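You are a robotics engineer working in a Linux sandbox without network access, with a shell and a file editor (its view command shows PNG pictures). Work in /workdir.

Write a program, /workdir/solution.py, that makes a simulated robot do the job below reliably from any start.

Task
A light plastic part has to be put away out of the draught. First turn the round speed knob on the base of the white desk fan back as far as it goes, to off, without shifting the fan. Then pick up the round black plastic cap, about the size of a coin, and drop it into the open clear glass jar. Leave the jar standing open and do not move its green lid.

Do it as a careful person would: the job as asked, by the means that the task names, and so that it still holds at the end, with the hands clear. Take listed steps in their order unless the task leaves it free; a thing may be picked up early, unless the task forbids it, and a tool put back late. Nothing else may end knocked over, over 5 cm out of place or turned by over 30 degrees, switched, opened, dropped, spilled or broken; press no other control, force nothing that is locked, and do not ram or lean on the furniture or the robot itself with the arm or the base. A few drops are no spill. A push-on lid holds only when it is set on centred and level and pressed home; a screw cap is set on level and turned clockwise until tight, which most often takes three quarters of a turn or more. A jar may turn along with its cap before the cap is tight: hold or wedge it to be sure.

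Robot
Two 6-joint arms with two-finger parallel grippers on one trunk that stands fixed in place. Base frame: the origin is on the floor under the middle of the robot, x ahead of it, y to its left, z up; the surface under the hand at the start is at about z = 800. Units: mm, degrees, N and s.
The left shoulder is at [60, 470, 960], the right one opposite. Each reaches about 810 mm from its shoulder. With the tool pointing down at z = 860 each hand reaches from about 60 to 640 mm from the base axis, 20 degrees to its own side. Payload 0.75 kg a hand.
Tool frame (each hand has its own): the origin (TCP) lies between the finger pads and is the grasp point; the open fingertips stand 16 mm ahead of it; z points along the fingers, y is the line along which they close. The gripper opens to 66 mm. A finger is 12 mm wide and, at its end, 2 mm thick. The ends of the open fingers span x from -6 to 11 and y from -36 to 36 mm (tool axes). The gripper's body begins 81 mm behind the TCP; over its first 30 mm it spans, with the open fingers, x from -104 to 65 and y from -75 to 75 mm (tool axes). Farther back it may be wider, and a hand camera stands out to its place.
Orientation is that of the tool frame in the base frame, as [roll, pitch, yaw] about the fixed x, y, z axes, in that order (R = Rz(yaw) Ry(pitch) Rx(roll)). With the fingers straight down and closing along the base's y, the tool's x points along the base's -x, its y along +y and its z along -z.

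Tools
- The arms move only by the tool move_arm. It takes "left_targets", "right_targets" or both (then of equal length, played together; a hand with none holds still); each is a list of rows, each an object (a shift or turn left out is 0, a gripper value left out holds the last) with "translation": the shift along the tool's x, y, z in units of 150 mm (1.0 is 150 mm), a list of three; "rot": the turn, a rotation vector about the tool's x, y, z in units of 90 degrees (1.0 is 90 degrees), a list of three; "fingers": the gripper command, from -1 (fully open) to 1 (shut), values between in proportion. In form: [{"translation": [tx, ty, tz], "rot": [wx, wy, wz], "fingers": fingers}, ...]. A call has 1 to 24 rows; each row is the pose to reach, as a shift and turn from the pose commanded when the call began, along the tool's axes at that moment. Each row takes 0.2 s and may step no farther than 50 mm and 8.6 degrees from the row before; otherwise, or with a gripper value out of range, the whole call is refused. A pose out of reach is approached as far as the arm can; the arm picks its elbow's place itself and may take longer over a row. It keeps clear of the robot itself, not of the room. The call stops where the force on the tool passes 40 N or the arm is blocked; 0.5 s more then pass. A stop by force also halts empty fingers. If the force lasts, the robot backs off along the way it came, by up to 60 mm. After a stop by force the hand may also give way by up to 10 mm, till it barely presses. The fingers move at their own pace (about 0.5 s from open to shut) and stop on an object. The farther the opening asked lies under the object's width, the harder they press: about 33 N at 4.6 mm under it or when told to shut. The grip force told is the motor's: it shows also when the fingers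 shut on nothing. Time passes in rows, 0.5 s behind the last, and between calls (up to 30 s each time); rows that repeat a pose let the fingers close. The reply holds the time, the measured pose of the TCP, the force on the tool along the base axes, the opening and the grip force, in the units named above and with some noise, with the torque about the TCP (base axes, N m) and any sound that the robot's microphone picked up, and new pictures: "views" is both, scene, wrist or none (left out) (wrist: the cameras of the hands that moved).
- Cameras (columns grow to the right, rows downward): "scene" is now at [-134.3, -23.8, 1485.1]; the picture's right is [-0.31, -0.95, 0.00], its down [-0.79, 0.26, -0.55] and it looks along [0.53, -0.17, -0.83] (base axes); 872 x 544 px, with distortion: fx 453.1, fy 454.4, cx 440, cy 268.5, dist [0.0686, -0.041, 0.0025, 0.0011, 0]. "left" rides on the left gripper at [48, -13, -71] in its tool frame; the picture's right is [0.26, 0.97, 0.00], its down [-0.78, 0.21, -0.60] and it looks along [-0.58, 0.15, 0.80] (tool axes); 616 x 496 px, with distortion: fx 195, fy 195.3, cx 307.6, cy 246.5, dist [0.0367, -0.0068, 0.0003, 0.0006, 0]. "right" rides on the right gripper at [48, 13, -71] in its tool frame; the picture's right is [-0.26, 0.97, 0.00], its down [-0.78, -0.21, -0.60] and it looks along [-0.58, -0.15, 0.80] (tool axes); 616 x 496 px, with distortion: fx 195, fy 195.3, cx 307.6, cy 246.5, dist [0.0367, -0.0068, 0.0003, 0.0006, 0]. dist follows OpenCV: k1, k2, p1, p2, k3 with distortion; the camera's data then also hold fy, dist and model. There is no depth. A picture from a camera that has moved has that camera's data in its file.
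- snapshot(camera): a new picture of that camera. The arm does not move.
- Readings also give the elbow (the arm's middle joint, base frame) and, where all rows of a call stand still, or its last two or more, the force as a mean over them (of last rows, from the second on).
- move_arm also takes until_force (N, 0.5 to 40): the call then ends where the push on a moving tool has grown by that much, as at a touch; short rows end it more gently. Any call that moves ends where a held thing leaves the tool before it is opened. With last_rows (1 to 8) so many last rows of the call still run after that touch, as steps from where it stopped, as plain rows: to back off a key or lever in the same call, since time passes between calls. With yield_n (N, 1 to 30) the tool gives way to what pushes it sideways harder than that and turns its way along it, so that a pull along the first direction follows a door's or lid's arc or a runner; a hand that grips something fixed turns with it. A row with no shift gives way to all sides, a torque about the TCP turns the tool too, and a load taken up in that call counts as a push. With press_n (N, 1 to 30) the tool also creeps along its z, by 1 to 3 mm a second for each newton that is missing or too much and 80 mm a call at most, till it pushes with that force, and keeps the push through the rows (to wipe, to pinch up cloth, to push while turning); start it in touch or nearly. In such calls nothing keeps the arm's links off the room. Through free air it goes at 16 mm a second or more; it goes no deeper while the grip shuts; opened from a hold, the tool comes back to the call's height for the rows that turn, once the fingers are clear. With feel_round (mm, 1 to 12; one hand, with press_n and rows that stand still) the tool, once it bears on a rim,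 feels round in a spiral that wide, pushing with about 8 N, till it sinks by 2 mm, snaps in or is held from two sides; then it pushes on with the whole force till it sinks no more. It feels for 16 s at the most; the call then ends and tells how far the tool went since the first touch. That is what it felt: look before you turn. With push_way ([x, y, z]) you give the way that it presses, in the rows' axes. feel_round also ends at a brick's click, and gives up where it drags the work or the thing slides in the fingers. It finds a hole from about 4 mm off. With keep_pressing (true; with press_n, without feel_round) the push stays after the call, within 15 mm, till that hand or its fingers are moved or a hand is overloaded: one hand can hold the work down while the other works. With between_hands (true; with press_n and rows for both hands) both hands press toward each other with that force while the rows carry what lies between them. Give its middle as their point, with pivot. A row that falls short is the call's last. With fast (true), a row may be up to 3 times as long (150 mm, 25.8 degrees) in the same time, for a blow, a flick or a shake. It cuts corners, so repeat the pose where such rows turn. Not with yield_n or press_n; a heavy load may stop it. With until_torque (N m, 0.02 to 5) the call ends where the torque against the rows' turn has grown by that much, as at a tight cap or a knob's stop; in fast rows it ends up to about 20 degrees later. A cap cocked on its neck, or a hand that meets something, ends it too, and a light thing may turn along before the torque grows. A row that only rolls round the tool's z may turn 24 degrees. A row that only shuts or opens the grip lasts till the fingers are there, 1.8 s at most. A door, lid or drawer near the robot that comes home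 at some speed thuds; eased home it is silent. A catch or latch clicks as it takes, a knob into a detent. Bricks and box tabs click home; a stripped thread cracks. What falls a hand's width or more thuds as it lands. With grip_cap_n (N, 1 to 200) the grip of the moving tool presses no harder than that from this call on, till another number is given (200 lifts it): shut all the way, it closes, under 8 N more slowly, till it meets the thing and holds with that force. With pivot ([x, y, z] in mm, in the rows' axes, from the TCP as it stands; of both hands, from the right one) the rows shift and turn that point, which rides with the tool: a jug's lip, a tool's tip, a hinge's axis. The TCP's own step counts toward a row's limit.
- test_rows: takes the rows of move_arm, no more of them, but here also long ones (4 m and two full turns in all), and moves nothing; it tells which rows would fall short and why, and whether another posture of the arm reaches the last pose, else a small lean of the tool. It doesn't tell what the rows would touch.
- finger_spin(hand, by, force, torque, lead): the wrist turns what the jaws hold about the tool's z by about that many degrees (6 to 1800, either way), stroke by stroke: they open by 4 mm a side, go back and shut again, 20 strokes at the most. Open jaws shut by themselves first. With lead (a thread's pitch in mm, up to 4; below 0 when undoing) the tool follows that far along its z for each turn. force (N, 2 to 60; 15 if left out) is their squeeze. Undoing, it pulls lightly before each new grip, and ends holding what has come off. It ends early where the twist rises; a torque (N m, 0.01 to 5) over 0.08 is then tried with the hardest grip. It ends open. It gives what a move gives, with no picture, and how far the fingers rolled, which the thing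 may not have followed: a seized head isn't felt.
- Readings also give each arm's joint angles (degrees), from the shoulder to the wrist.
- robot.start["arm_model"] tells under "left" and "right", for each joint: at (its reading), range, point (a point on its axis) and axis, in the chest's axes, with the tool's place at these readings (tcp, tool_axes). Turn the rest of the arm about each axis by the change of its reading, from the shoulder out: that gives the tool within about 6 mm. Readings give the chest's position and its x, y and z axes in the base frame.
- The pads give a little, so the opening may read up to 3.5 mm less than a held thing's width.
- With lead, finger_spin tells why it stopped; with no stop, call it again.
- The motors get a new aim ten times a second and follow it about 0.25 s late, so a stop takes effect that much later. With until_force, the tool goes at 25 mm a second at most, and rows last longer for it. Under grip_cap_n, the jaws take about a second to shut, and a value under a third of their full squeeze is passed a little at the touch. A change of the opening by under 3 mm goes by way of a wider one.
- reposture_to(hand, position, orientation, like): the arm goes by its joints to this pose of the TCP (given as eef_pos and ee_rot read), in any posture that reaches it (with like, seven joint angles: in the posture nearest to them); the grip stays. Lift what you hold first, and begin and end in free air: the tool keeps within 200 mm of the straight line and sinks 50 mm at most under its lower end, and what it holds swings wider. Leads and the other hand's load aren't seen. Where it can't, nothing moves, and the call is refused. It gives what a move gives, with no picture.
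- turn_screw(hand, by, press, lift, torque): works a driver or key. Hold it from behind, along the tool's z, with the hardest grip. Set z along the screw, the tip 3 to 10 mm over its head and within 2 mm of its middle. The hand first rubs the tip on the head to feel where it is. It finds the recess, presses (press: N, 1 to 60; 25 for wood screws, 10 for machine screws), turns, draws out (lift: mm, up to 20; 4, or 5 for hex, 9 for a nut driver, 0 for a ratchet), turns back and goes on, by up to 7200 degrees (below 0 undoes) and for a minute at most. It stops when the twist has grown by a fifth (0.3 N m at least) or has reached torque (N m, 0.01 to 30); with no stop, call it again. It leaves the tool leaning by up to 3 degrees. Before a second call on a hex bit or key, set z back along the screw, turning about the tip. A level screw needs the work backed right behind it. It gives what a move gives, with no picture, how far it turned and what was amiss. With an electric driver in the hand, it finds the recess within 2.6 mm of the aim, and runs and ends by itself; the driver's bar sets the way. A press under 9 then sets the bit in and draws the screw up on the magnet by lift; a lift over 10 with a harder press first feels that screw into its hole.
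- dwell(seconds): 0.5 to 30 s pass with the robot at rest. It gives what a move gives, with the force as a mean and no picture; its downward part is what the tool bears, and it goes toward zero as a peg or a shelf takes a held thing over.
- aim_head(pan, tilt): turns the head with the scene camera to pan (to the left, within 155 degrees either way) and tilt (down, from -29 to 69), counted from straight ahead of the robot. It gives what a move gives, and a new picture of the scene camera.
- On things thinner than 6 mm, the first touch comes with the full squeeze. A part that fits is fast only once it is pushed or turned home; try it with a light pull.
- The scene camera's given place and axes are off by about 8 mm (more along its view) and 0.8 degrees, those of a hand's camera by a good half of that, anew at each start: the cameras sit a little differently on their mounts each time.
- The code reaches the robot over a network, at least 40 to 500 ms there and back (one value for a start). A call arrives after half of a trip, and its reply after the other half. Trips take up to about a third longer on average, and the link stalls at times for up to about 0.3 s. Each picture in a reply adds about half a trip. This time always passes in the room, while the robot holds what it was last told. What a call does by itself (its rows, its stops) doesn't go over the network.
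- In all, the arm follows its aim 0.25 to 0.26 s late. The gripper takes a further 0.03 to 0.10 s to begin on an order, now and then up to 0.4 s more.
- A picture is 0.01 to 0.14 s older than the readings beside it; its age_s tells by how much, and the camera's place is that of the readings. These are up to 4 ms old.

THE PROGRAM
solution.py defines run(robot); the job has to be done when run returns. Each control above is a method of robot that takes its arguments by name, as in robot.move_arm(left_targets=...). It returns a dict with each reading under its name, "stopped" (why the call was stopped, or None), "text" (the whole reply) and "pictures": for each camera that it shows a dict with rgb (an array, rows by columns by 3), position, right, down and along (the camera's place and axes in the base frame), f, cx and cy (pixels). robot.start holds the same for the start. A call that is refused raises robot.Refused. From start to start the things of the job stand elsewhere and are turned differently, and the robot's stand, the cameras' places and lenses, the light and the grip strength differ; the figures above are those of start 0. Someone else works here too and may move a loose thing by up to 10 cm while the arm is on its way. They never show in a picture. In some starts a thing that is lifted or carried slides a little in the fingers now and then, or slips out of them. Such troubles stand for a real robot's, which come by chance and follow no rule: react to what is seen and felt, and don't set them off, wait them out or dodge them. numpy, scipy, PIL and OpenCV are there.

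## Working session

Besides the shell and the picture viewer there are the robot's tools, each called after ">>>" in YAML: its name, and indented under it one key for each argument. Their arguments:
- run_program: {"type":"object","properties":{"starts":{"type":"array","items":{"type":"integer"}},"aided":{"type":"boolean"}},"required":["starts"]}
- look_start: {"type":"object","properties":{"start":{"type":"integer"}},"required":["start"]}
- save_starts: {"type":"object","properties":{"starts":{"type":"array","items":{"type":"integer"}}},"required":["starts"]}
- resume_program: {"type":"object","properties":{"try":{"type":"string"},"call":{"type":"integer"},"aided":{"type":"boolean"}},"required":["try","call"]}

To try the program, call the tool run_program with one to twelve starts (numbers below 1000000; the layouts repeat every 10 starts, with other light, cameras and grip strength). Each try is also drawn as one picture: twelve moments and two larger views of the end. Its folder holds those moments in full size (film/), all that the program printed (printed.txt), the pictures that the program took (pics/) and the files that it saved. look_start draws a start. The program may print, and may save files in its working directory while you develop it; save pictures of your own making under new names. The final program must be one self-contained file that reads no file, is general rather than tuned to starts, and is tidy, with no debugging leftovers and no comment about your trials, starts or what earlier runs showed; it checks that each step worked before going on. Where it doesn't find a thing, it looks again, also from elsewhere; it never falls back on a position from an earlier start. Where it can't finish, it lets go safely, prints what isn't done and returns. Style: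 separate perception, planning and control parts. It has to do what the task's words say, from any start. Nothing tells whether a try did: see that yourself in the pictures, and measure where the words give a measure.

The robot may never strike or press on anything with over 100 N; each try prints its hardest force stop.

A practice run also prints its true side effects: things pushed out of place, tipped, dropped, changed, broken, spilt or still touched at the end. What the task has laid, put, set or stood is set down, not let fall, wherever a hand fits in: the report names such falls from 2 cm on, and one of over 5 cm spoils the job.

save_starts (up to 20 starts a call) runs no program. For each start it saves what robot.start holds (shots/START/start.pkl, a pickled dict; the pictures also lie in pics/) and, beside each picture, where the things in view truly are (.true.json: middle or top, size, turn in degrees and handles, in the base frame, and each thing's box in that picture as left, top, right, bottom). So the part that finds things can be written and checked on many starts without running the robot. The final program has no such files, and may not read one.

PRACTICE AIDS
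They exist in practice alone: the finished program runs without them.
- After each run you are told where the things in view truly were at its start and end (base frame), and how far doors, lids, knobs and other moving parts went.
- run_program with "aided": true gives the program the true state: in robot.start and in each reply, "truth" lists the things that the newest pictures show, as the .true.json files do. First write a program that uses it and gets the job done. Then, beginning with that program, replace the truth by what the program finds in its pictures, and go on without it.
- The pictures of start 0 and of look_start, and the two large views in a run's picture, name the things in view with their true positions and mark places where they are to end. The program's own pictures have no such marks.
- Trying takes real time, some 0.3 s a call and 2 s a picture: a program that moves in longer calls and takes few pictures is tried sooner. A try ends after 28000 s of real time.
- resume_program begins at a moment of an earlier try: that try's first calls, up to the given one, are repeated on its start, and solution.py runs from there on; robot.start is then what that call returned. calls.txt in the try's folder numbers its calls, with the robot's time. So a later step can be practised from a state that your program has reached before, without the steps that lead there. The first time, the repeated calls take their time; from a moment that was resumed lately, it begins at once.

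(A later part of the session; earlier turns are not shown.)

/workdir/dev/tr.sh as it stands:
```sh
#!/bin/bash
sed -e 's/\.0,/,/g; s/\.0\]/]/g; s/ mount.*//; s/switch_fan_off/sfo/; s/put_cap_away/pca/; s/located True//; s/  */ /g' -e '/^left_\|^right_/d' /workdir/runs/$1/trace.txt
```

```bash
cd /workdir/dev; ./tr.sh 008_start1 | sed 's/| knob.*cap/cap/' | cut -c1-210 | grep -v '^ jar' | head -230
```

```text
1 t=3.9 clear_the_view>follow 15 [276.5, -222, 1138.3] w 66.0 F [-0.5, -1.2, -0.9] cap [434, -59, 805] 0 jar [371, 10, 844]
 lead [-5.3 -1.7 2.1] [ 1. -0.6 0.1]
2 t=6.7 clear_the_view>follow 9 [202.4, -398.6, 1101.6] w 66.0 F [7.6, 5.3, 7.7] cap [434, -59, 805] 0 jar [371, 10, 844]
 lead [-2.4 -1.4 -1.6] [-0.4 0.2 -0. ]
3 t=8.5 0 [202.1, -400, 1101] w 66.0 F [7.5, 4.9, 5.5] cap [434, -59, 805] 0 jar [371, 10, 844]
4 t=None 0 None w None F None cap [434, -59, 805] 0 jar [371, 10, 844]
 path [ 199.5 -398.5 1085.6 0. -0.2] -> [309.9 -72.8 950. 30. -20. ] 5 min 63 36 0.0 cpu 2.4
5 t=18.5 travel>move>lead>follow 19 [307.5, -76.7, 966] w 66.0 F [-6.8, -14.4, -2.3] cap [434, -59, 805] 0 jar [371, 10, 844]
 lead [0.1 4.7 0.2] [ 0.5 -0.2 0.4]
6 t=19.7 look>picture 1 [308.3, -75.5, 966.1] w 66.0 F [-7.2, -13.9, -1.9] cap [434, -59, 805] 0 jar [371, 10, 844]
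 look 0 pose [311.2 -90.5 952.8 25. -19.9] offset [ 0.5 -16.2 2.8] twist [ 3.1 1.9 -5.2]
7 t=24.5 set_fingers 1 [308.8, -74, 966.9] w 50.2 F [-3.4, -6.4, 0.2] cap [434, -59, 805] 0 jar [371, 10, 844]
8 t=25.8 look>look>picture 1 [308.9, -73.8, 967] w 50.2 F [-3, -6.8, 1.5] cap [434, -59, 805] 0 jar [371, 10, 844]
 look 1 pose [312. -88.8 953.6 25.3 -20.1] offset [ 0.7 -16.3 2.6] twist [ 3.1 1.9 -5.2]
9 t=29.1 attempt>set_fingers 1 [309, -73.4, 966.9] w 50.2 F [-3.1, -6.2, 0.9] cap [434, -59, 805] 0 jar [371, 10, 844]
 path [312.1 -88.4 953.5 25.3 -20.2] -> [ 479.3 -220.5 858.9 109.4 53. ] 5 min 11 19 1.2 cpu 2.1
10 t=34.9 attempt>travel>move>lead>follow 13 [441.3, -154.9, 931.8] w 50.2 F [4.2, 5.4, 5.9] cap [434, -59, 805] 0 jar [371, 10, 844]
 lead [-1.9 -0.2 -4.9] [-0.8 0.1 0.6]
11 t=36.1 attempt>travel>look>look>picture 1 [441.3, -154.9, 931.2] w 50.2 F [0.7, 1.7, 4.2] cap [434, -59, 805] 0 jar [371, 10, 844]
 look 2 pose [ 442.6 -187.1 917.1 89. 35. ] offset [ 0.3 -20.2 -3.1] twist [ 2.2 -2. -4.1]
12 t=None attempt>travel>look>look_from_head 0 None w None F None cap [434, -59, 805] 0 jar [371, 10, 844]
13 t=40.2 attempt>travel>move>lead>follow 3 [462.1, -169.6, 906.2] w 50.2 F [10.9, 12.8, 1.7] cap [434, -59, 805] 0 jar [371, 10, 844]
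 lead [-1.3 -0.3 3.1] [-0.2 -0.5 0.6]
14 t=41.4 attempt>travel>settle>move>lead>follow 1 [461.3, -171.6, 895.8] w 50.2 F [3.9, 4.9, 4.2] cap [434, -59, 805] 0 jar [371, 10, 844]
15 t=42.7 attempt>travel>look>look>picture 1 [461.1, -171.9, 895] w 50.2 F [3.3, 4, 4.7] cap [434, -59, 805] 0 jar [371, 10, 844]
 look 4 pose [ 464.3 -205.9 881.9 101.5 45.5] offset [ -0. -20.6 -4.5] twist [ 2.4 -2.5 -3.7]
16 t=None attempt>travel>look>look_from_head 0 None w None F None cap [434, -59, 805] 0 jar [371, 10, 844]
17 t=47.2 attempt>travel>move>lead>follow 4 [473.3, -184.9, 868.3] w 50.2 F [18.6, 22.5, -6.3] cap [434, -59, 805] 0 jar [371, 10, 844]
 lead [ 0.7 0.9 14.7] [ 1.1 -1.5 0.4]
18 t=48.5 attempt>read_knob>look>look>picture 1 [473.2, -185.1, 867.4] w 50.2 F [17.7, 23.2, -4.3] cap [434, -59, 805] 0 jar [371, 10, 844]
 look 6 pose [ 478.8 -220.8 855.9 110.2 52.6] offset [ 0.1 -22. -4.7] twist [ 3. -2.6 -3.4]
19 t=None attempt>read_knob>look>look_from_head 0 None w None F None cap [434, -59, 805] 0 jar [371, 10, 844]
 knob (array([ 482.5, -230.5, 848. ]), 81.0)
 path [ 478.8 -220.8 855.9 110.2 52.6] -> [ 483. -235.2 846.9 95.4 53. ] 2 min 5 18 1.0 cpu 0.0
20 t=54.7 attempt>travel>move>lead>follow 6 [480.4, -197.6, 859.7] w 50.2 F [-22.8, -25.7, 3.5] cap [434, -59, 805] 0 jar [371, 10, 844]
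 lead [ 0.3 -1.9 -1.2] [-0.2 -0.4 -0.7]
21 t=55.9 attempt>centre>settle>move>lead>follow 1 [480.9, -198, 859.4] w 50.2 F [4.1, 3.9, -1.2] cap [434, -59, 805] 0 jar [371, 10, 844]
22 t=57.1 attempt>centre>settle>move>lead>follow 1 [481.2, -200.3, 852.9] w 50.2 F [21.8, 25.4, -5.6] cap [434, -59, 805] 0 jar [371, 10, 844]
23 t=58.3 attempt>centre>settle>move>lead>follow 1 [480.8, -200.9, 855.1] w 50.2 F [-9, -9.4, -5.1] cap [434, -59, 805] 0 jar [371, 10, 844]
24 t=59.6 attempt>centre>settle>move>lead>follow 1 [481.9, -199, 858.1] w 50.2 F [-1.9, -3.5, -4] cap [434, -59, 805] 0 jar [371, 10, 844]
25 t=60.9 attempt>centre>settle>move>lead>follow 1 [481.8, -198.9, 858.3] w 50.2 F [18.9, 19.2, -3.9] cap [434, -59, 805] 0 jar [371, 10, 844]
26 t=62.0 attempt>centre>read_knob>look>look>picture 1 [481.7, -198.9, 858.5] w 50.2 F [16.4, 18.7, -5.3] cap [434, -59, 805] 0 jar [371, 10, 844]
 look 8 pose [ 483.9 -235.5 847.3 95.6 53.5] offset [ 0.2 -21.9 -4.6] twist [ 2.3 -3. -3.2]
27 t=None attempt>centre>read_knob>look>look_from_head 0 None w None F None cap [434, -59, 805] 0 jar [371, 10, 844]
 knob (array([ 482.3, -230.6, 848. ]), 81.0)
28 t=67.7 attempt>stroke>set_fingers 1 [481, -199.7, 855.9] w 31.0 F [-13.6, -16.3, -0.9] cap [434, -59, 805] 0 jar [371, 10, 844]
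29 t=70.5 attempt>stroke>swing>move>lead>follow 9 [477, -202.1, 856.5] w 31.0 F [16, 18.9, -2.5] click cap [434, -59, 805] 0 jar [371, 10, 844]
 lead [ 0.7 2. 14.8] [ 1.2 -1.1 0.6]
30 t=72.0 attempt>stroke>set_fingers 1 [476.1, -201.6, 856.4] w 50.2 F [13.4, 16.9, -6] cap [434, -59, 805] 0 jar [371, 10, 844]
31 t=73.3 attempt>read_knob>look>look>picture 1 [475.9, -201.6, 856.5] w 50.2 F [12.8, 15.7, -6.4] cap [434, -59, 805] 0 jar [371, 10, 844]
 look 10 pose [ 484.5 -234.5 844.9 127. 51.3] offset [ -0.6 -21.5 -4.4] twist [ 3.8 -1.9 -3.9]
32 t=None attempt>read_knob>look>look_from_head 0 None w None F None cap [434, -59, 805] 0 jar [371, 10, 844]
 knob (array([ 482.2, -230.5, 848. ]), 50.0)
33 t=79.0 attempt>swing>move>lead>follow 9 [481.4, -200.5, 855.8] w 50.2 F [-23.1, -24.8, 3.3] cap [434, -59, 805] 0 jar [371, 10, 844]
 lead [-0.2 -1.7 -0. ] [-0.3 -0.2 -0.7]
34 t=80.2 attempt>centre>read_knob>look>look>picture 1 [481.4, -200.4, 855.7] w 50.2 F [-21.2, -24.4, 1.9] cap [434, -59, 805] 0 jar [371, 10, 844]
 look 12 pose [ 483.6 -237.1 844.5 95.9 54.3] offset [ 0.1 -21.9 -4.8] twist [ 2.3 -3. -3.2]
35 t=None attempt>centre>read_knob>look>look_from_head 0 None w None F None cap [434, -59, 805] 0 jar [371, 10, 844]
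 knob (array([ 482.6, -230.6, 848. ]), 51.5)
36 t=85.9 attempt>stroke>set_fingers 1 [480.8, -200.5, 854.8] w 30.7 F [18.4, 23.8, 4.9] cap [434, -59, 805] 0 jar [371, 10, 844]
37 t=88.7 attempt>stroke>swing>move>lead>follow 9 [477.7, -202.5, 855.3] w 30.7 F [13.9, 16.4, -6.6] cap [434, -59, 805] 0 jar [371, 10, 844]
 lead [ 0.2 2.4 15.7] [ 1.2 -1.1 0.7]
38 t=90.5 attempt>stroke>set_fingers 1 [477.1, -201.6, 855.5] w 49.8 F [7.5, 9.1, -6.3] cap [434, -59, 805] 0 jar [371, 10, 844]
39 t=91.8 attempt>read_knob>look>look>picture 1 [477.1, -201.5, 855.7] w 49.8 F [7.4, 8.7, -6.5] cap [434, -59, 805] 0 jar [371, 10, 844]
 look 14 pose [ 485.7 -234.9 843.8 126.9 51.2] offset [ -0.5 -22. -4.7] twist [ 3.8 -2. -3.8]
40 t=None attempt>read_knob>look>look_from_head 0 None w None F None cap [434, -59, 805] 0 jar [371, 10, 844]
 knob (array([ 482.3, -230.4, 848. ]), 19.5)
41 t=97.5 attempt>swing>move>lead>follow 9 [481.2, -199, 856] w 49.8 F [-22.4, -24.6, 3.2] cap [434, -59, 805] 0 jar [371, 10, 844]
 lead [ 0. -2.5 0.2] [-0.1 -0.2 -0.6]
42 t=98.7 attempt>centre>read_knob>look>look>picture 1 [480.9, -198.9, 855.7] w 49.8 F [-22, -24.5, 3.8] cap [434, -59, 805] 0 jar [371, 10, 844]
 look 16 pose [ 483. -235.8 844.5 95.8 54.6] offset [ 0.1 -22. -4.9] twist [ 2.3 -3. -3.1]
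43 t=None attempt>centre>read_knob>look>look_from_head 0 None w None F None cap [434, -59, 805] 0 jar [371, 10, 844]
 knob (array([ 482.5, -230.5, 848. ]), 20.0)
44 t=104.1 attempt>stroke>set_fingers 1 [480.7, -199.2, 855.2] w 31.4 F [0.5, 2.1, 3.4] cap [434, -59, 805] 0 jar [371, 10, 844]
45 t=106.7 attempt>stroke>swing>move>lead>follow 8 [477.4, -202.2, 855.8] w 30.7 F [14.9, 17.1, -0.2] click cap [434, -59, 805] 0 jar [371, 10, 844]
 lead [ 0.4 2.6 15.3] [ 0.7 -1.3 1.1]
46 t=108.1 attempt>stroke>set_fingers 1 [476.9, -201.1, 855.5] w 49.8 F [13.5, 17.7, -7.7] cap [434, -59, 805] 0 jar [371, 10, 844]
47 t=109.3 attempt>read_knob>look>look>picture 1 [476.8, -201.1, 855.6] w 49.8 F [12.9, 16.5, -7] cap [434, -59, 805] 0 jar [371, 10, 844]
 look 18 pose [ 485.2 -234.6 843.9 126.4 50.8] offset [ -0.6 -22. -4.3] twist [ 3.8 -1.9 -3.8]
48 t=None attempt>read_knob>look>look_from_head 0 None w None F None cap [434, -59, 805] 0 jar [371, 10, 844]
 knob (array([ 482.5, -230.4, 848. ]), 0.5)
49 t=115.0 attempt>swing>move>lead>follow 8 [481.3, -199.5, 856.4] w 49.8 F [-22.2, -24.6, 3.4] cap [434, -59, 805] 0 jar [371, 10, 844]
 lead [ 0.3 -2.1 -0.5] [ 0.1 -0.4 -0.7]
50 t=116.2 attempt>centre>read_knob>look>look>picture 1 [481.4, -199.3, 856.4] w 49.8 F [-20.4, -24, 3.8] cap [434, -59, 805] 0 jar [371, 10, 844]
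 look 20 pose [ 483.6 -236. 845.1 96. 54.7] offset [ 0.1 -21.9 -5. ] twist [ 2.3 -3. -3.1]
51 t=None attempt>centre>read_knob>look>look_from_head 0 None w None F None cap [434, -59, 805] 0 jar [371, 10, 844]
 knob (array([ 482.4, -230.3, 848. ]), 0.0)
52 t=121.5 attempt>stroke>set_fingers 1 [481, -199.2, 855.6] w 31.0 F [-14.1, -15.2, 1.9] cap [434, -59, 805] 0 jar [371, 10, 844]
53 t=123.7 attempt>stroke>swing>move>lead>follow 3 [479.5, -199.8, 855.5] w 31.0 F [18.6, 24.2, 0.4] cap [434, -59, 805] 0 jar [371, 10, 844]
 lead [ 1.3 1.6 16. ] [ 1.2 -1.1 0.9]
54 t=125.1 attempt>stroke>set_fingers 1 [480.4, -199.5, 855] w 50.2 F [19.6, 24.6, -5.4] cap [434, -59, 805] 0 jar [371, 10, 844]
55 t=126.3 attempt>read_knob>look>look>picture 1 [480.4, -199.5, 855.2] w 50.2 F [17.4, 20.7, -6.6] cap [434, -59, 805] 0 jar [371, 10, 844]
 look 22 pose [ 485. -235.5 843.5 106.8 52.6] offset [ -0.1 -22. -4.9] twist [ 3. -2.7 -3.4]
56 t=None attempt>read_knob>look>look_from_head 0 None w None F None cap [434, -59, 805] 0 jar [371, 10, 844]
 knob (array([ 482.5, -230.5, 848. ]), 0.5)
 path [ 485. -235.5 843.5 106.8 52.6] -> [ 478.4 -220.1 858.9 111.4 53. ] 2 min 4 15 0.2 cpu 0.0
57 t=130.7 attempt>travel>move>lead>follow 2 [473.5, -184.3, 868.6] w 50.2 F [15.9, 19.9, -6.8] cap [434, -59, 805] 0 jar [371, 10, 844]
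 lead [-0.5 1.3 18.1] [ 1.3 -1.6 0.6]
58 t=131.8 attempt>read_knob>look>look>picture 1 [473.5, -184.6, 869.4] w 50.2 F [18.4, 23.8, -5.6] cap [434, -59, 805] 0 jar [371, 10, 844]
 look 24 pose [ 479.4 -220.2 857.9 111.5 53. ] offset [ 0.1 -22. -4.8] twist [ 3.2 -2.5 -3.4]
59 t=None attempt>read_knob>look>look_from_head 0 None w None F None cap [434, -59, 805] 0 jar [371, 10, 844]
 knob (array([ 482.5, -230.4, 848. ]), 0.5)
The knob is at its stop, 0 mm from where it was first seen.
 cap [435.3 -78.4 805. ] 0.93 1.11
 path [ 479.4 -220.2 857.9 111.5 53. ] -> [358.3 -60.4 950. 90. 0. ] 5 min 10 16 1.0 cpu 2.2
60 t=143.7 attempt>search>travel>move>lead>follow 24 [392.1, -67.3, 958.2] w 50.2 F [22.3, 27.2, 5.5] cap [434, -59, 805] 0 jar [371, 10, 844]
 lead [-2. -0.3 17.9] [ 1.9 -1.1 0.1]
61 t=146.3 attempt>search>travel>move>lead>follow 8 [359.5, -35.2, 972] w 50.2 F [-14.7, -23.2, -5.3] cap [434, -59, 805] 0 jar [371, 10, 844]
 lead [-0.9 2.5 -1.1] [ 0.4 -0.1 0.3]
62 t=147.5 attempt>search>look>look>picture 1 [359.7, -35, 972.1] w 50.2 F [-13.3, -20.3, -4.6] cap [434, -59, 805] 0 jar [371, 10, 844]
 look 26 pose [359.6 -55.6 958.4 88.4 1.6] offset [ 0.3 -16.7 2.1] twist [ 1.6 1. -5.2]
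 cap [436.3 -80.4 805. ] 0.86 1.15
63 t=151.1 attempt>pick>set_fingers 1 [359.6, -34.5, 972.3] w 44.2 F [-11.6, -17.6, -2.6] cap [434, -59, 805] 0 jar [371, 10, 844]
 path [359.5 -55.1 958.6 88.5 1.5] -> [436.3 -80.4 917. 106. 0. ] 2 min 57 39 0.6 cpu 0.0
64 t=153.4 attempt>pick>travel>move>lead>follow 5 [434.9, -60.1, 931] w 44.2 F [-20.5, -22.6, -4.5] cap [434, -59, 805] 0 jar [371, 10, 844]
 lead [ 1.4 0. -0.8] [ 0.5 -0.1 0.2]
65 t=154.7 attempt>pick>look>look>picture 1 [435.6, -59.6, 930.9] w 44.2 F [-19.6, -21.6, -3.2] cap [434, -59, 805] 0 jar [371, 10, 844]
 look 27 pose [437.4 -80.3 915.4 105.8 -0.3] offset [ 0.4 -17.5 0.4] twist [ 2. 0.9 -5.2]
 cap [436.3 -79.4 805. ] 0.8 1.58
66 t=158.4 attempt>pick>settle>move>lead>follow 5 [435.9, -57.3, 875.3] w 44.2 F [5, 4.5, 6.8] cap [434, -59, 805] 0 jar [431, 78, 844]
 lead [-3.1 -1.5 -7.3] [-0.6 0.2 -0.2]
67 t=159.6 attempt>pick>look>look>picture 1 [435.4, -57.4, 874] w 44.2 F [2.2, 2.5, 5.1] cap [434, -59, 805] 0 jar [431, 78, 844]
 look 28 pose [436.9 -77.5 858.3 106. -0.1] offset [ 0.1 -16.7 0.1] twist [ 2.1 0.7 -5.5]
 cap [436.3 -79.4 805. ] 0.86 1.68
Trying again, because the jar has been moved.
 path [436.9 -77.5 858.3 106. -0.1] -> [358.3 -60.4 950. 60. -20. ] 2 min 55 33 0.3 cpu 0.0
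68 t=163.8 attempt>search>travel>move>lead>follow 8 [355.5, -44.9, 965] w 44.2 F [13.5, 17.2, 2.5] cap [434, -59, 805] 0 jar [431, 78, 844]
 lead [-0.6 -1.5 14.5] [ 1.7 -1. -0.2]
69 t=165.1 attempt>search>look>look>picture 1 [355.1, -45.4, 964.6] w 44.2 F [12.8, 16.8, 1.7] cap [434, -59, 805] 0 jar [431, 78, 844]
 look 29 pose [358.1 -59.7 952.3 60.4 -19.5] offset [ 1.7 -16.1 3.8] twist [ 2.6 2.3 -5.3]
 cap [435.3 -79.4 805. ] 0.96 1.76
70 t=168.7 attempt>pick>set_fingers 1 [354.4, -45.6, 964.8] w 44.2 F [10.6, 13, 0.5] cap [434, -59, 805] 0 jar [431, 78, 844]
 path [357.4 -59.9 952.5 60.4 -19.5] -> [435.6 -79.1 917.4 53.6 -5. ] 2 min 98 39 0.2 cpu 0.0
71 t=171.1 attempt>pick>travel>move>lead>follow 5 [432.3, -62.7, 928.5] w 44.2 F [-16.9, -19.7, -5.3] cap [434, -59, 805] 0 jar [431, 78, 844]
 lead [ 3.4 -0.5 0.6] [-0.1 -0.1 -0.1]
72 t=172.3 attempt>pick>look>look>picture 1 [433.7, -62.4, 928.4] w 44.2 F [-18.2, -20.3, -5.4] cap [434, -59, 805] 0 jar [431, 78, 844]
 look 30 pose [434.8 -80.9 913.3 53.2 -4.8] offset [ 1.3 -16.3 1. ] twist [ 2.1 0.9 -5.3]
73 t=None attempt>pick>look>look_from_head 0 None w None F None cap [434, -59, 805] 0 jar [431, 78, 844]
 cap [435.3 -79.4 805. ] 0.92 1.37
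74 t=177.1 attempt>pick>settle>move>lead>follow 5 [434.4, -61, 874.8] w 44.2 F [3.1, 5.5, 6.6] cap [434, -59, 805] 0 jar [431, 78, 844]
 lead [-0. -1.8 -6.6] [-0.1 0.6 -0.1]
75 t=178.4 attempt>pick>look>look>picture 1 [434.2, -61.3, 874] w 44.2 F [4.2, 3.9, 5] cap [434, -59, 805] 0 jar [431, 78, 844]
 look 32 pose [434.8 -78.9 859.2 53.5 -5. ] offset [ 1.1 -15.6 1.4] twist [ 2.1 1. -5.6]
76 t=None attempt>pick>look>look_from_head 0 None w None F None cap [434, -59, 805] 0 jar [431, 78, 844]
 cap [435.3 -79.4 805. ] 0.96 1.59
77 t=182.9 attempt>pick>settle>move>lead>follow 4 [434.9, -62.1, 832.3] w 44.2 F [4.3, 4.6, 6.2] cap [434, -59, 805] 0 jar [431, 78, 844]
 lead [-0.9 -2.2 -6.8] [-0.1 0.3 0. ]
78 t=184.1 attempt>pick>look>look>picture 1 [434.6, -62.3, 830.4] w 44.2 F [-3, -1.6, 5] cap [434, -59, 805] 0 jar [431, 78, 844]
 look 34 pose [435.2 -80.4 814.4 53.4 -4.6] offset [ 1.2 -16.1 0.2] twist [ 1.9 0.7 -5.7]
79 t=None attempt>pick>look>look_from_head 0 None w None F None cap [434, -59, 805] 0 jar [431, 78, 844]
 cap [435.3 -79.4 805. ] 1.06 2.3
80 t=188.2 attempt>pick>settle>move>lead>follow 2 [434.7, -61.4, 816.9] w 44.2 F [3.6, 5.1, 5.6] cap [434, -59, 805] 0 jar [431, 78, 844]
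 lead [-1.4 -2.1 -6. ] [-0.3 0.3 0.2]
81 t=189.4 attempt>pick>settle>move>lead>follow 1 [435.9, -61.6, 815.9] w 44.2 F [-11.2, -12.9, 1.5] cap [434, -59, 805] 0 jar [431, 78, 844]
82 t=190.7 attempt>pick>settle>move>lead>follow 1 [435.4, -61.1, 815.6] w 44.2 F [14.4, 14.9, -3.1] cap [434, -59, 805] 0 jar [431, 78, 844]
83 t=191.9 attempt>pick>settle>move>lead>follow 1 [433.9, -61, 815.1] w 44.2 F [17.4, 19, -4.9] cap [434, -59, 805] 0 jar [431, 78, 844]
84 t=193.1 attempt>pick>settle>move>lead>follow 1 [433.5, -62.3, 815.1] w 44.2 F [9.9, 12.7, -6.4] cap [434, -59, 805] 0 jar [431, 78, 844]
85 t=194.4 attempt>pick>look>look>picture 1 [433.9, -62.6, 815.6] w 44.2 F [6.6, 8.1, -6.6] cap [434, -59, 805] 0 jar [431, 78, 844]
 look 36 pose [434.7 -80.6 798.3 53.8 -4.8] offset [ 1.5 -16.1 -1.2] twist [ 1.7 0.2 -5.6]
86 t=None attempt>pick>look>look_from_head 0 None w None F None cap [434, -59, 805] 0 jar [431, 78, 844]
 cap [434.3 -80.4 805. ] 0.93 2.16
87 t=198.2 attempt>pick>settle>move>lead>follow 1 [432.6, -61.8, 817.2] w 44.2 F [1, 3.2, -8.6] cap [434, -59, 805] 0 jar [431, 78, 844]
88 t=199.5 attempt>pick>settle>move>lead>follow 1 [433.4, -62.7, 819.7] w 44.2 F [-0.1, 1.8, -9.1] cap [434, -59, 805] 0 jar [431, 78, 844]
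89 t=200.7 attempt>pick>look>look>picture 1 [433.4, -62.5, 820.6] w 44.2 F [1.3, 2, -8.1] cap [434, -59, 805] 0 jar [431, 78, 844]
 look 38 pose [433.8 -80.4 805.3 53.2 -4.6] offset [ 1.3 -16.1 0.9] twist [ 2. 1.1 -5.8]
90 t=None attempt>pick>look>look_from_head 0 None w None F None cap [434, -59, 805] 0 jar [431, 78, 844]
 cap [435.3 -79.4 805. ] 0.98 2.26
91 t=204.7 attempt>pick>settle>move>lead>follow 1 [435.8, -61.9, 819.2] w 44.2 F [1, 0.3, 2.8] cap [434, -59, 805] 0 jar [431, 78, 844]
92 t=205.9 attempt>pick>settle>move>lead>follow 1 [434.3, -61.7, 818.2] w 44.2 F [-16.8, -19.1, 0.5] cap [434, -59, 805] 0 jar [431, 78, 844]
93 t=207.1 attempt>pick>look>look>picture 1 [434.4, -61.4, 818.4] w 44.2 F [-15.2, -18.4, 1.3] cap [434, -59, 805] 0 jar [431, 78, 844]
 look 40 pose [434.8 -79.5 803.6 53.9 -5.5] offset [ 0.8 -16.1 1.3] twist [ 2.5 0.8 -5.6]
94 t=None attempt>pick>look>look_from_head 0 None w None F None cap [434, -59, 805] 0 jar [431, 78, 844]
 cap [435.3 -79.4 805. ] 0.93 2.12
95 t=211.8 attempt>pick>set_fingers 1 [433.1, -60.5, 818.5] w 16.2 F [-9.8, -10.4, 1.9] cap [432, -59, 805] 1 jar [431, 78, 844]
96 t=214.9 attempt>pick>settle>move>lead>follow 10 [435.7, -62.5, 927.5] w 16.2 F [-2.8, -2.1, -9.6] cap [435, -61, 914] 1 jar [431, 78, 844]
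 lead [ 0.4 0.7 24.8] [ 1.7 -1.7 -0. ]
 path [435.9 -80.8 912.7 53.9 -4.5] -> [432.5 59.3 928.6 54.9 -35. ] 2 min 36 37 0.2 cpu 0.0
97 t=217.5 attempt>drop>travel>move>lead>follow 8 [428.2, 69.3, 947] w 16.2 F [-15.4, -23.7, -3.1] cap [432, 77, 939] 29 jar [431, 78, 844]
 lead [-2. 4.3 0.9] [ 1. -0.3 0. ]
98 t=218.7 attempt>drop>look>look>picture 1 [428.5, 70, 947.5] w 16.2 F [-14, -21.5, -1.4] cap [433, 78, 939] 29 jar [431, 78, 844]
 look 42 pose [435.2 58.2 936.2 56.1 -34.5] offset [ 3.2 -17. 3.7] twist [ 3.5 3.4 -4.5]
99 t=221.7 attempt>drop>settle>move>lead>follow 3 [424.6, 72.9, 921] w 16.2 F [4.4, 6.4, 6.7] cap [430, 81, 912] 30 jar [431, 78, 844]
 lead [-2.7 -0.8 -4.7] [ 0. -0.1 0.1]
100 t=222.9 attempt>drop>settle>move>lead>follow 1 [423.9, 70.5, 914.7] w 16.2 F [13.4, 22.1, 1.4] cap [429, 78, 906] 30 jar [431, 78, 844]
101 t=224.1 attempt>drop>look>look>picture 1 [424.1, 70.1, 914.6] w 16.2 F [13.4, 21.1, 0.5] cap [429, 77, 906] 30 jar [431, 78, 844]
 look 43 pose [432.5 58.7 901.7 55. -35.2] offset [ 4.1 -16.2 2. ] twist [ 3.9 3.4 -4.3]
102 t=226.5 attempt>drop>settle>move>lead>follow 1 [421.9, 70, 909] w 16.2 F [2.5, 3.6, 5.5] cap [427, 78, 900] 30 jar [431, 78, 844]
103 t=227.8 attempt>drop>look>look>picture 1 [421.3, 70, 907.8] w 16.2 F [1.8, 1.8, 5.9] cap [426, 77, 899] 30 jar [431, 78, 844]
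 look 44 pose [429. 58.8 896.2 54.8 -34.9] offset [ 3.3 -16. 3.3] twist [ 3.6 3.2 -4.4]
104 t=230.8 attempt>drop>set_fingers 1 [420.9, 69.6, 904.7] w 27.1 F [5.9, 7.3, 4.9] cap [416, 77, 809] 180 jar [431, 78, 844]
105 t=232.6 attempt>drop>move>lead>follow 4 [423.2, 67.1, 926.2] w 27.1 F [-2.6, -1.7, -9.1] cap [416, 77, 809] 180 jar [431, 78, 844]
 lead [ 1.4 2. 30.5] [ 2.3 -1.5 -0.1]
 path [430.6 55.8 914.5 55. -34.1] -> [419. 64.4 915. -95.1 30. ] 5 min 25 60 1.6 cpu 2.1
106 t=240.7 attempt>in_jar>travel>move>lead>follow 24 [369.6, 7.8, 947.1] w 27.1 F [22.8, 30.2, 5.5] cap [416, 77, 809] 180 jar [431, 78, 844]
 lead [-0.3 -0.8 20.3] [ 2. -1.2 -0.6]
107 t=242.8 attempt>in_jar>travel>move>lead>follow 5 [396.4, 45.1, 936.2] w 27.1 F [-17.7, -23.7, -3.9] cap [416, 77, 809] 180 jar [431, 78, 844]
 lead [-1.6 4.3 0. ] [ 0.8 -0.2 -0.5]
108 t=243.9 attempt>in_jar>travel>look>look>picture 1 [397, 46.3, 936.2] w 27.1 F [-14.2, -18.9, -2] cap [416, 77, 809] 180 jar [431, 78, 844]
 look 45 pose [398.7 37.3 926.1 -83.9 23.8] offset [ 2.8 -17.7 3.6] twist [ 1.4 2.5 -5. ]
109 t=247.1 attempt>in_jar>travel>move>lead>follow 2 [415.9, 71.4, 923] w 27.1 F [-19.1, -26, -3.6] cap [416, 77, 809] 180 jar [431, 78, 844]
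 lead [-1.5 2.4 -0.8] [ 0.6 -0.3 -0.2]
110 t=248.5 attempt>in_jar>set_fingers 1 [416.7, 72.6, 923.6] w 44.2 F [-4.9, -6.8, 2.6] cap [416, 77, 809] 180 jar [431, 78, 844]
111 t=249.8 attempt>in_jar>look>look>picture 1 [416.6, 72.7, 923.4] w 44.2 F [-5, -6.1, 1.3] cap [416, 77, 809] 180 jar [431, 78, 844]
 look 46 pose [419.7 65.5 914.9 -94.9 30.1] offset [ 2.5 -17.4 4.1] twist [ 1.8 2.8 -4.8]
The cap lies in the jar.
 path [419.7 65.5 914.9 -94.9 30.1] -> [ 298.3 -0.4 1000. -60. 20. ] 2 min 25 60 0.6 cpu 0.0
112 t=254.4 withdraw>travel>move>lead>follow 9 [301, 9.7, 1007.5] w 44.2 F [14.6, 22.5, 4.9] cap [416, 77, 809] 180 jar [431, 78, 844]
 lead [-5.1 -2.6 15.4] [ 1. -0.7 0.6]
world (Fan(knob=array([ 482.5, -230.4, 848. ]), heading=91.42555299730304), array([433.4, 58.7, 873.5]))
```

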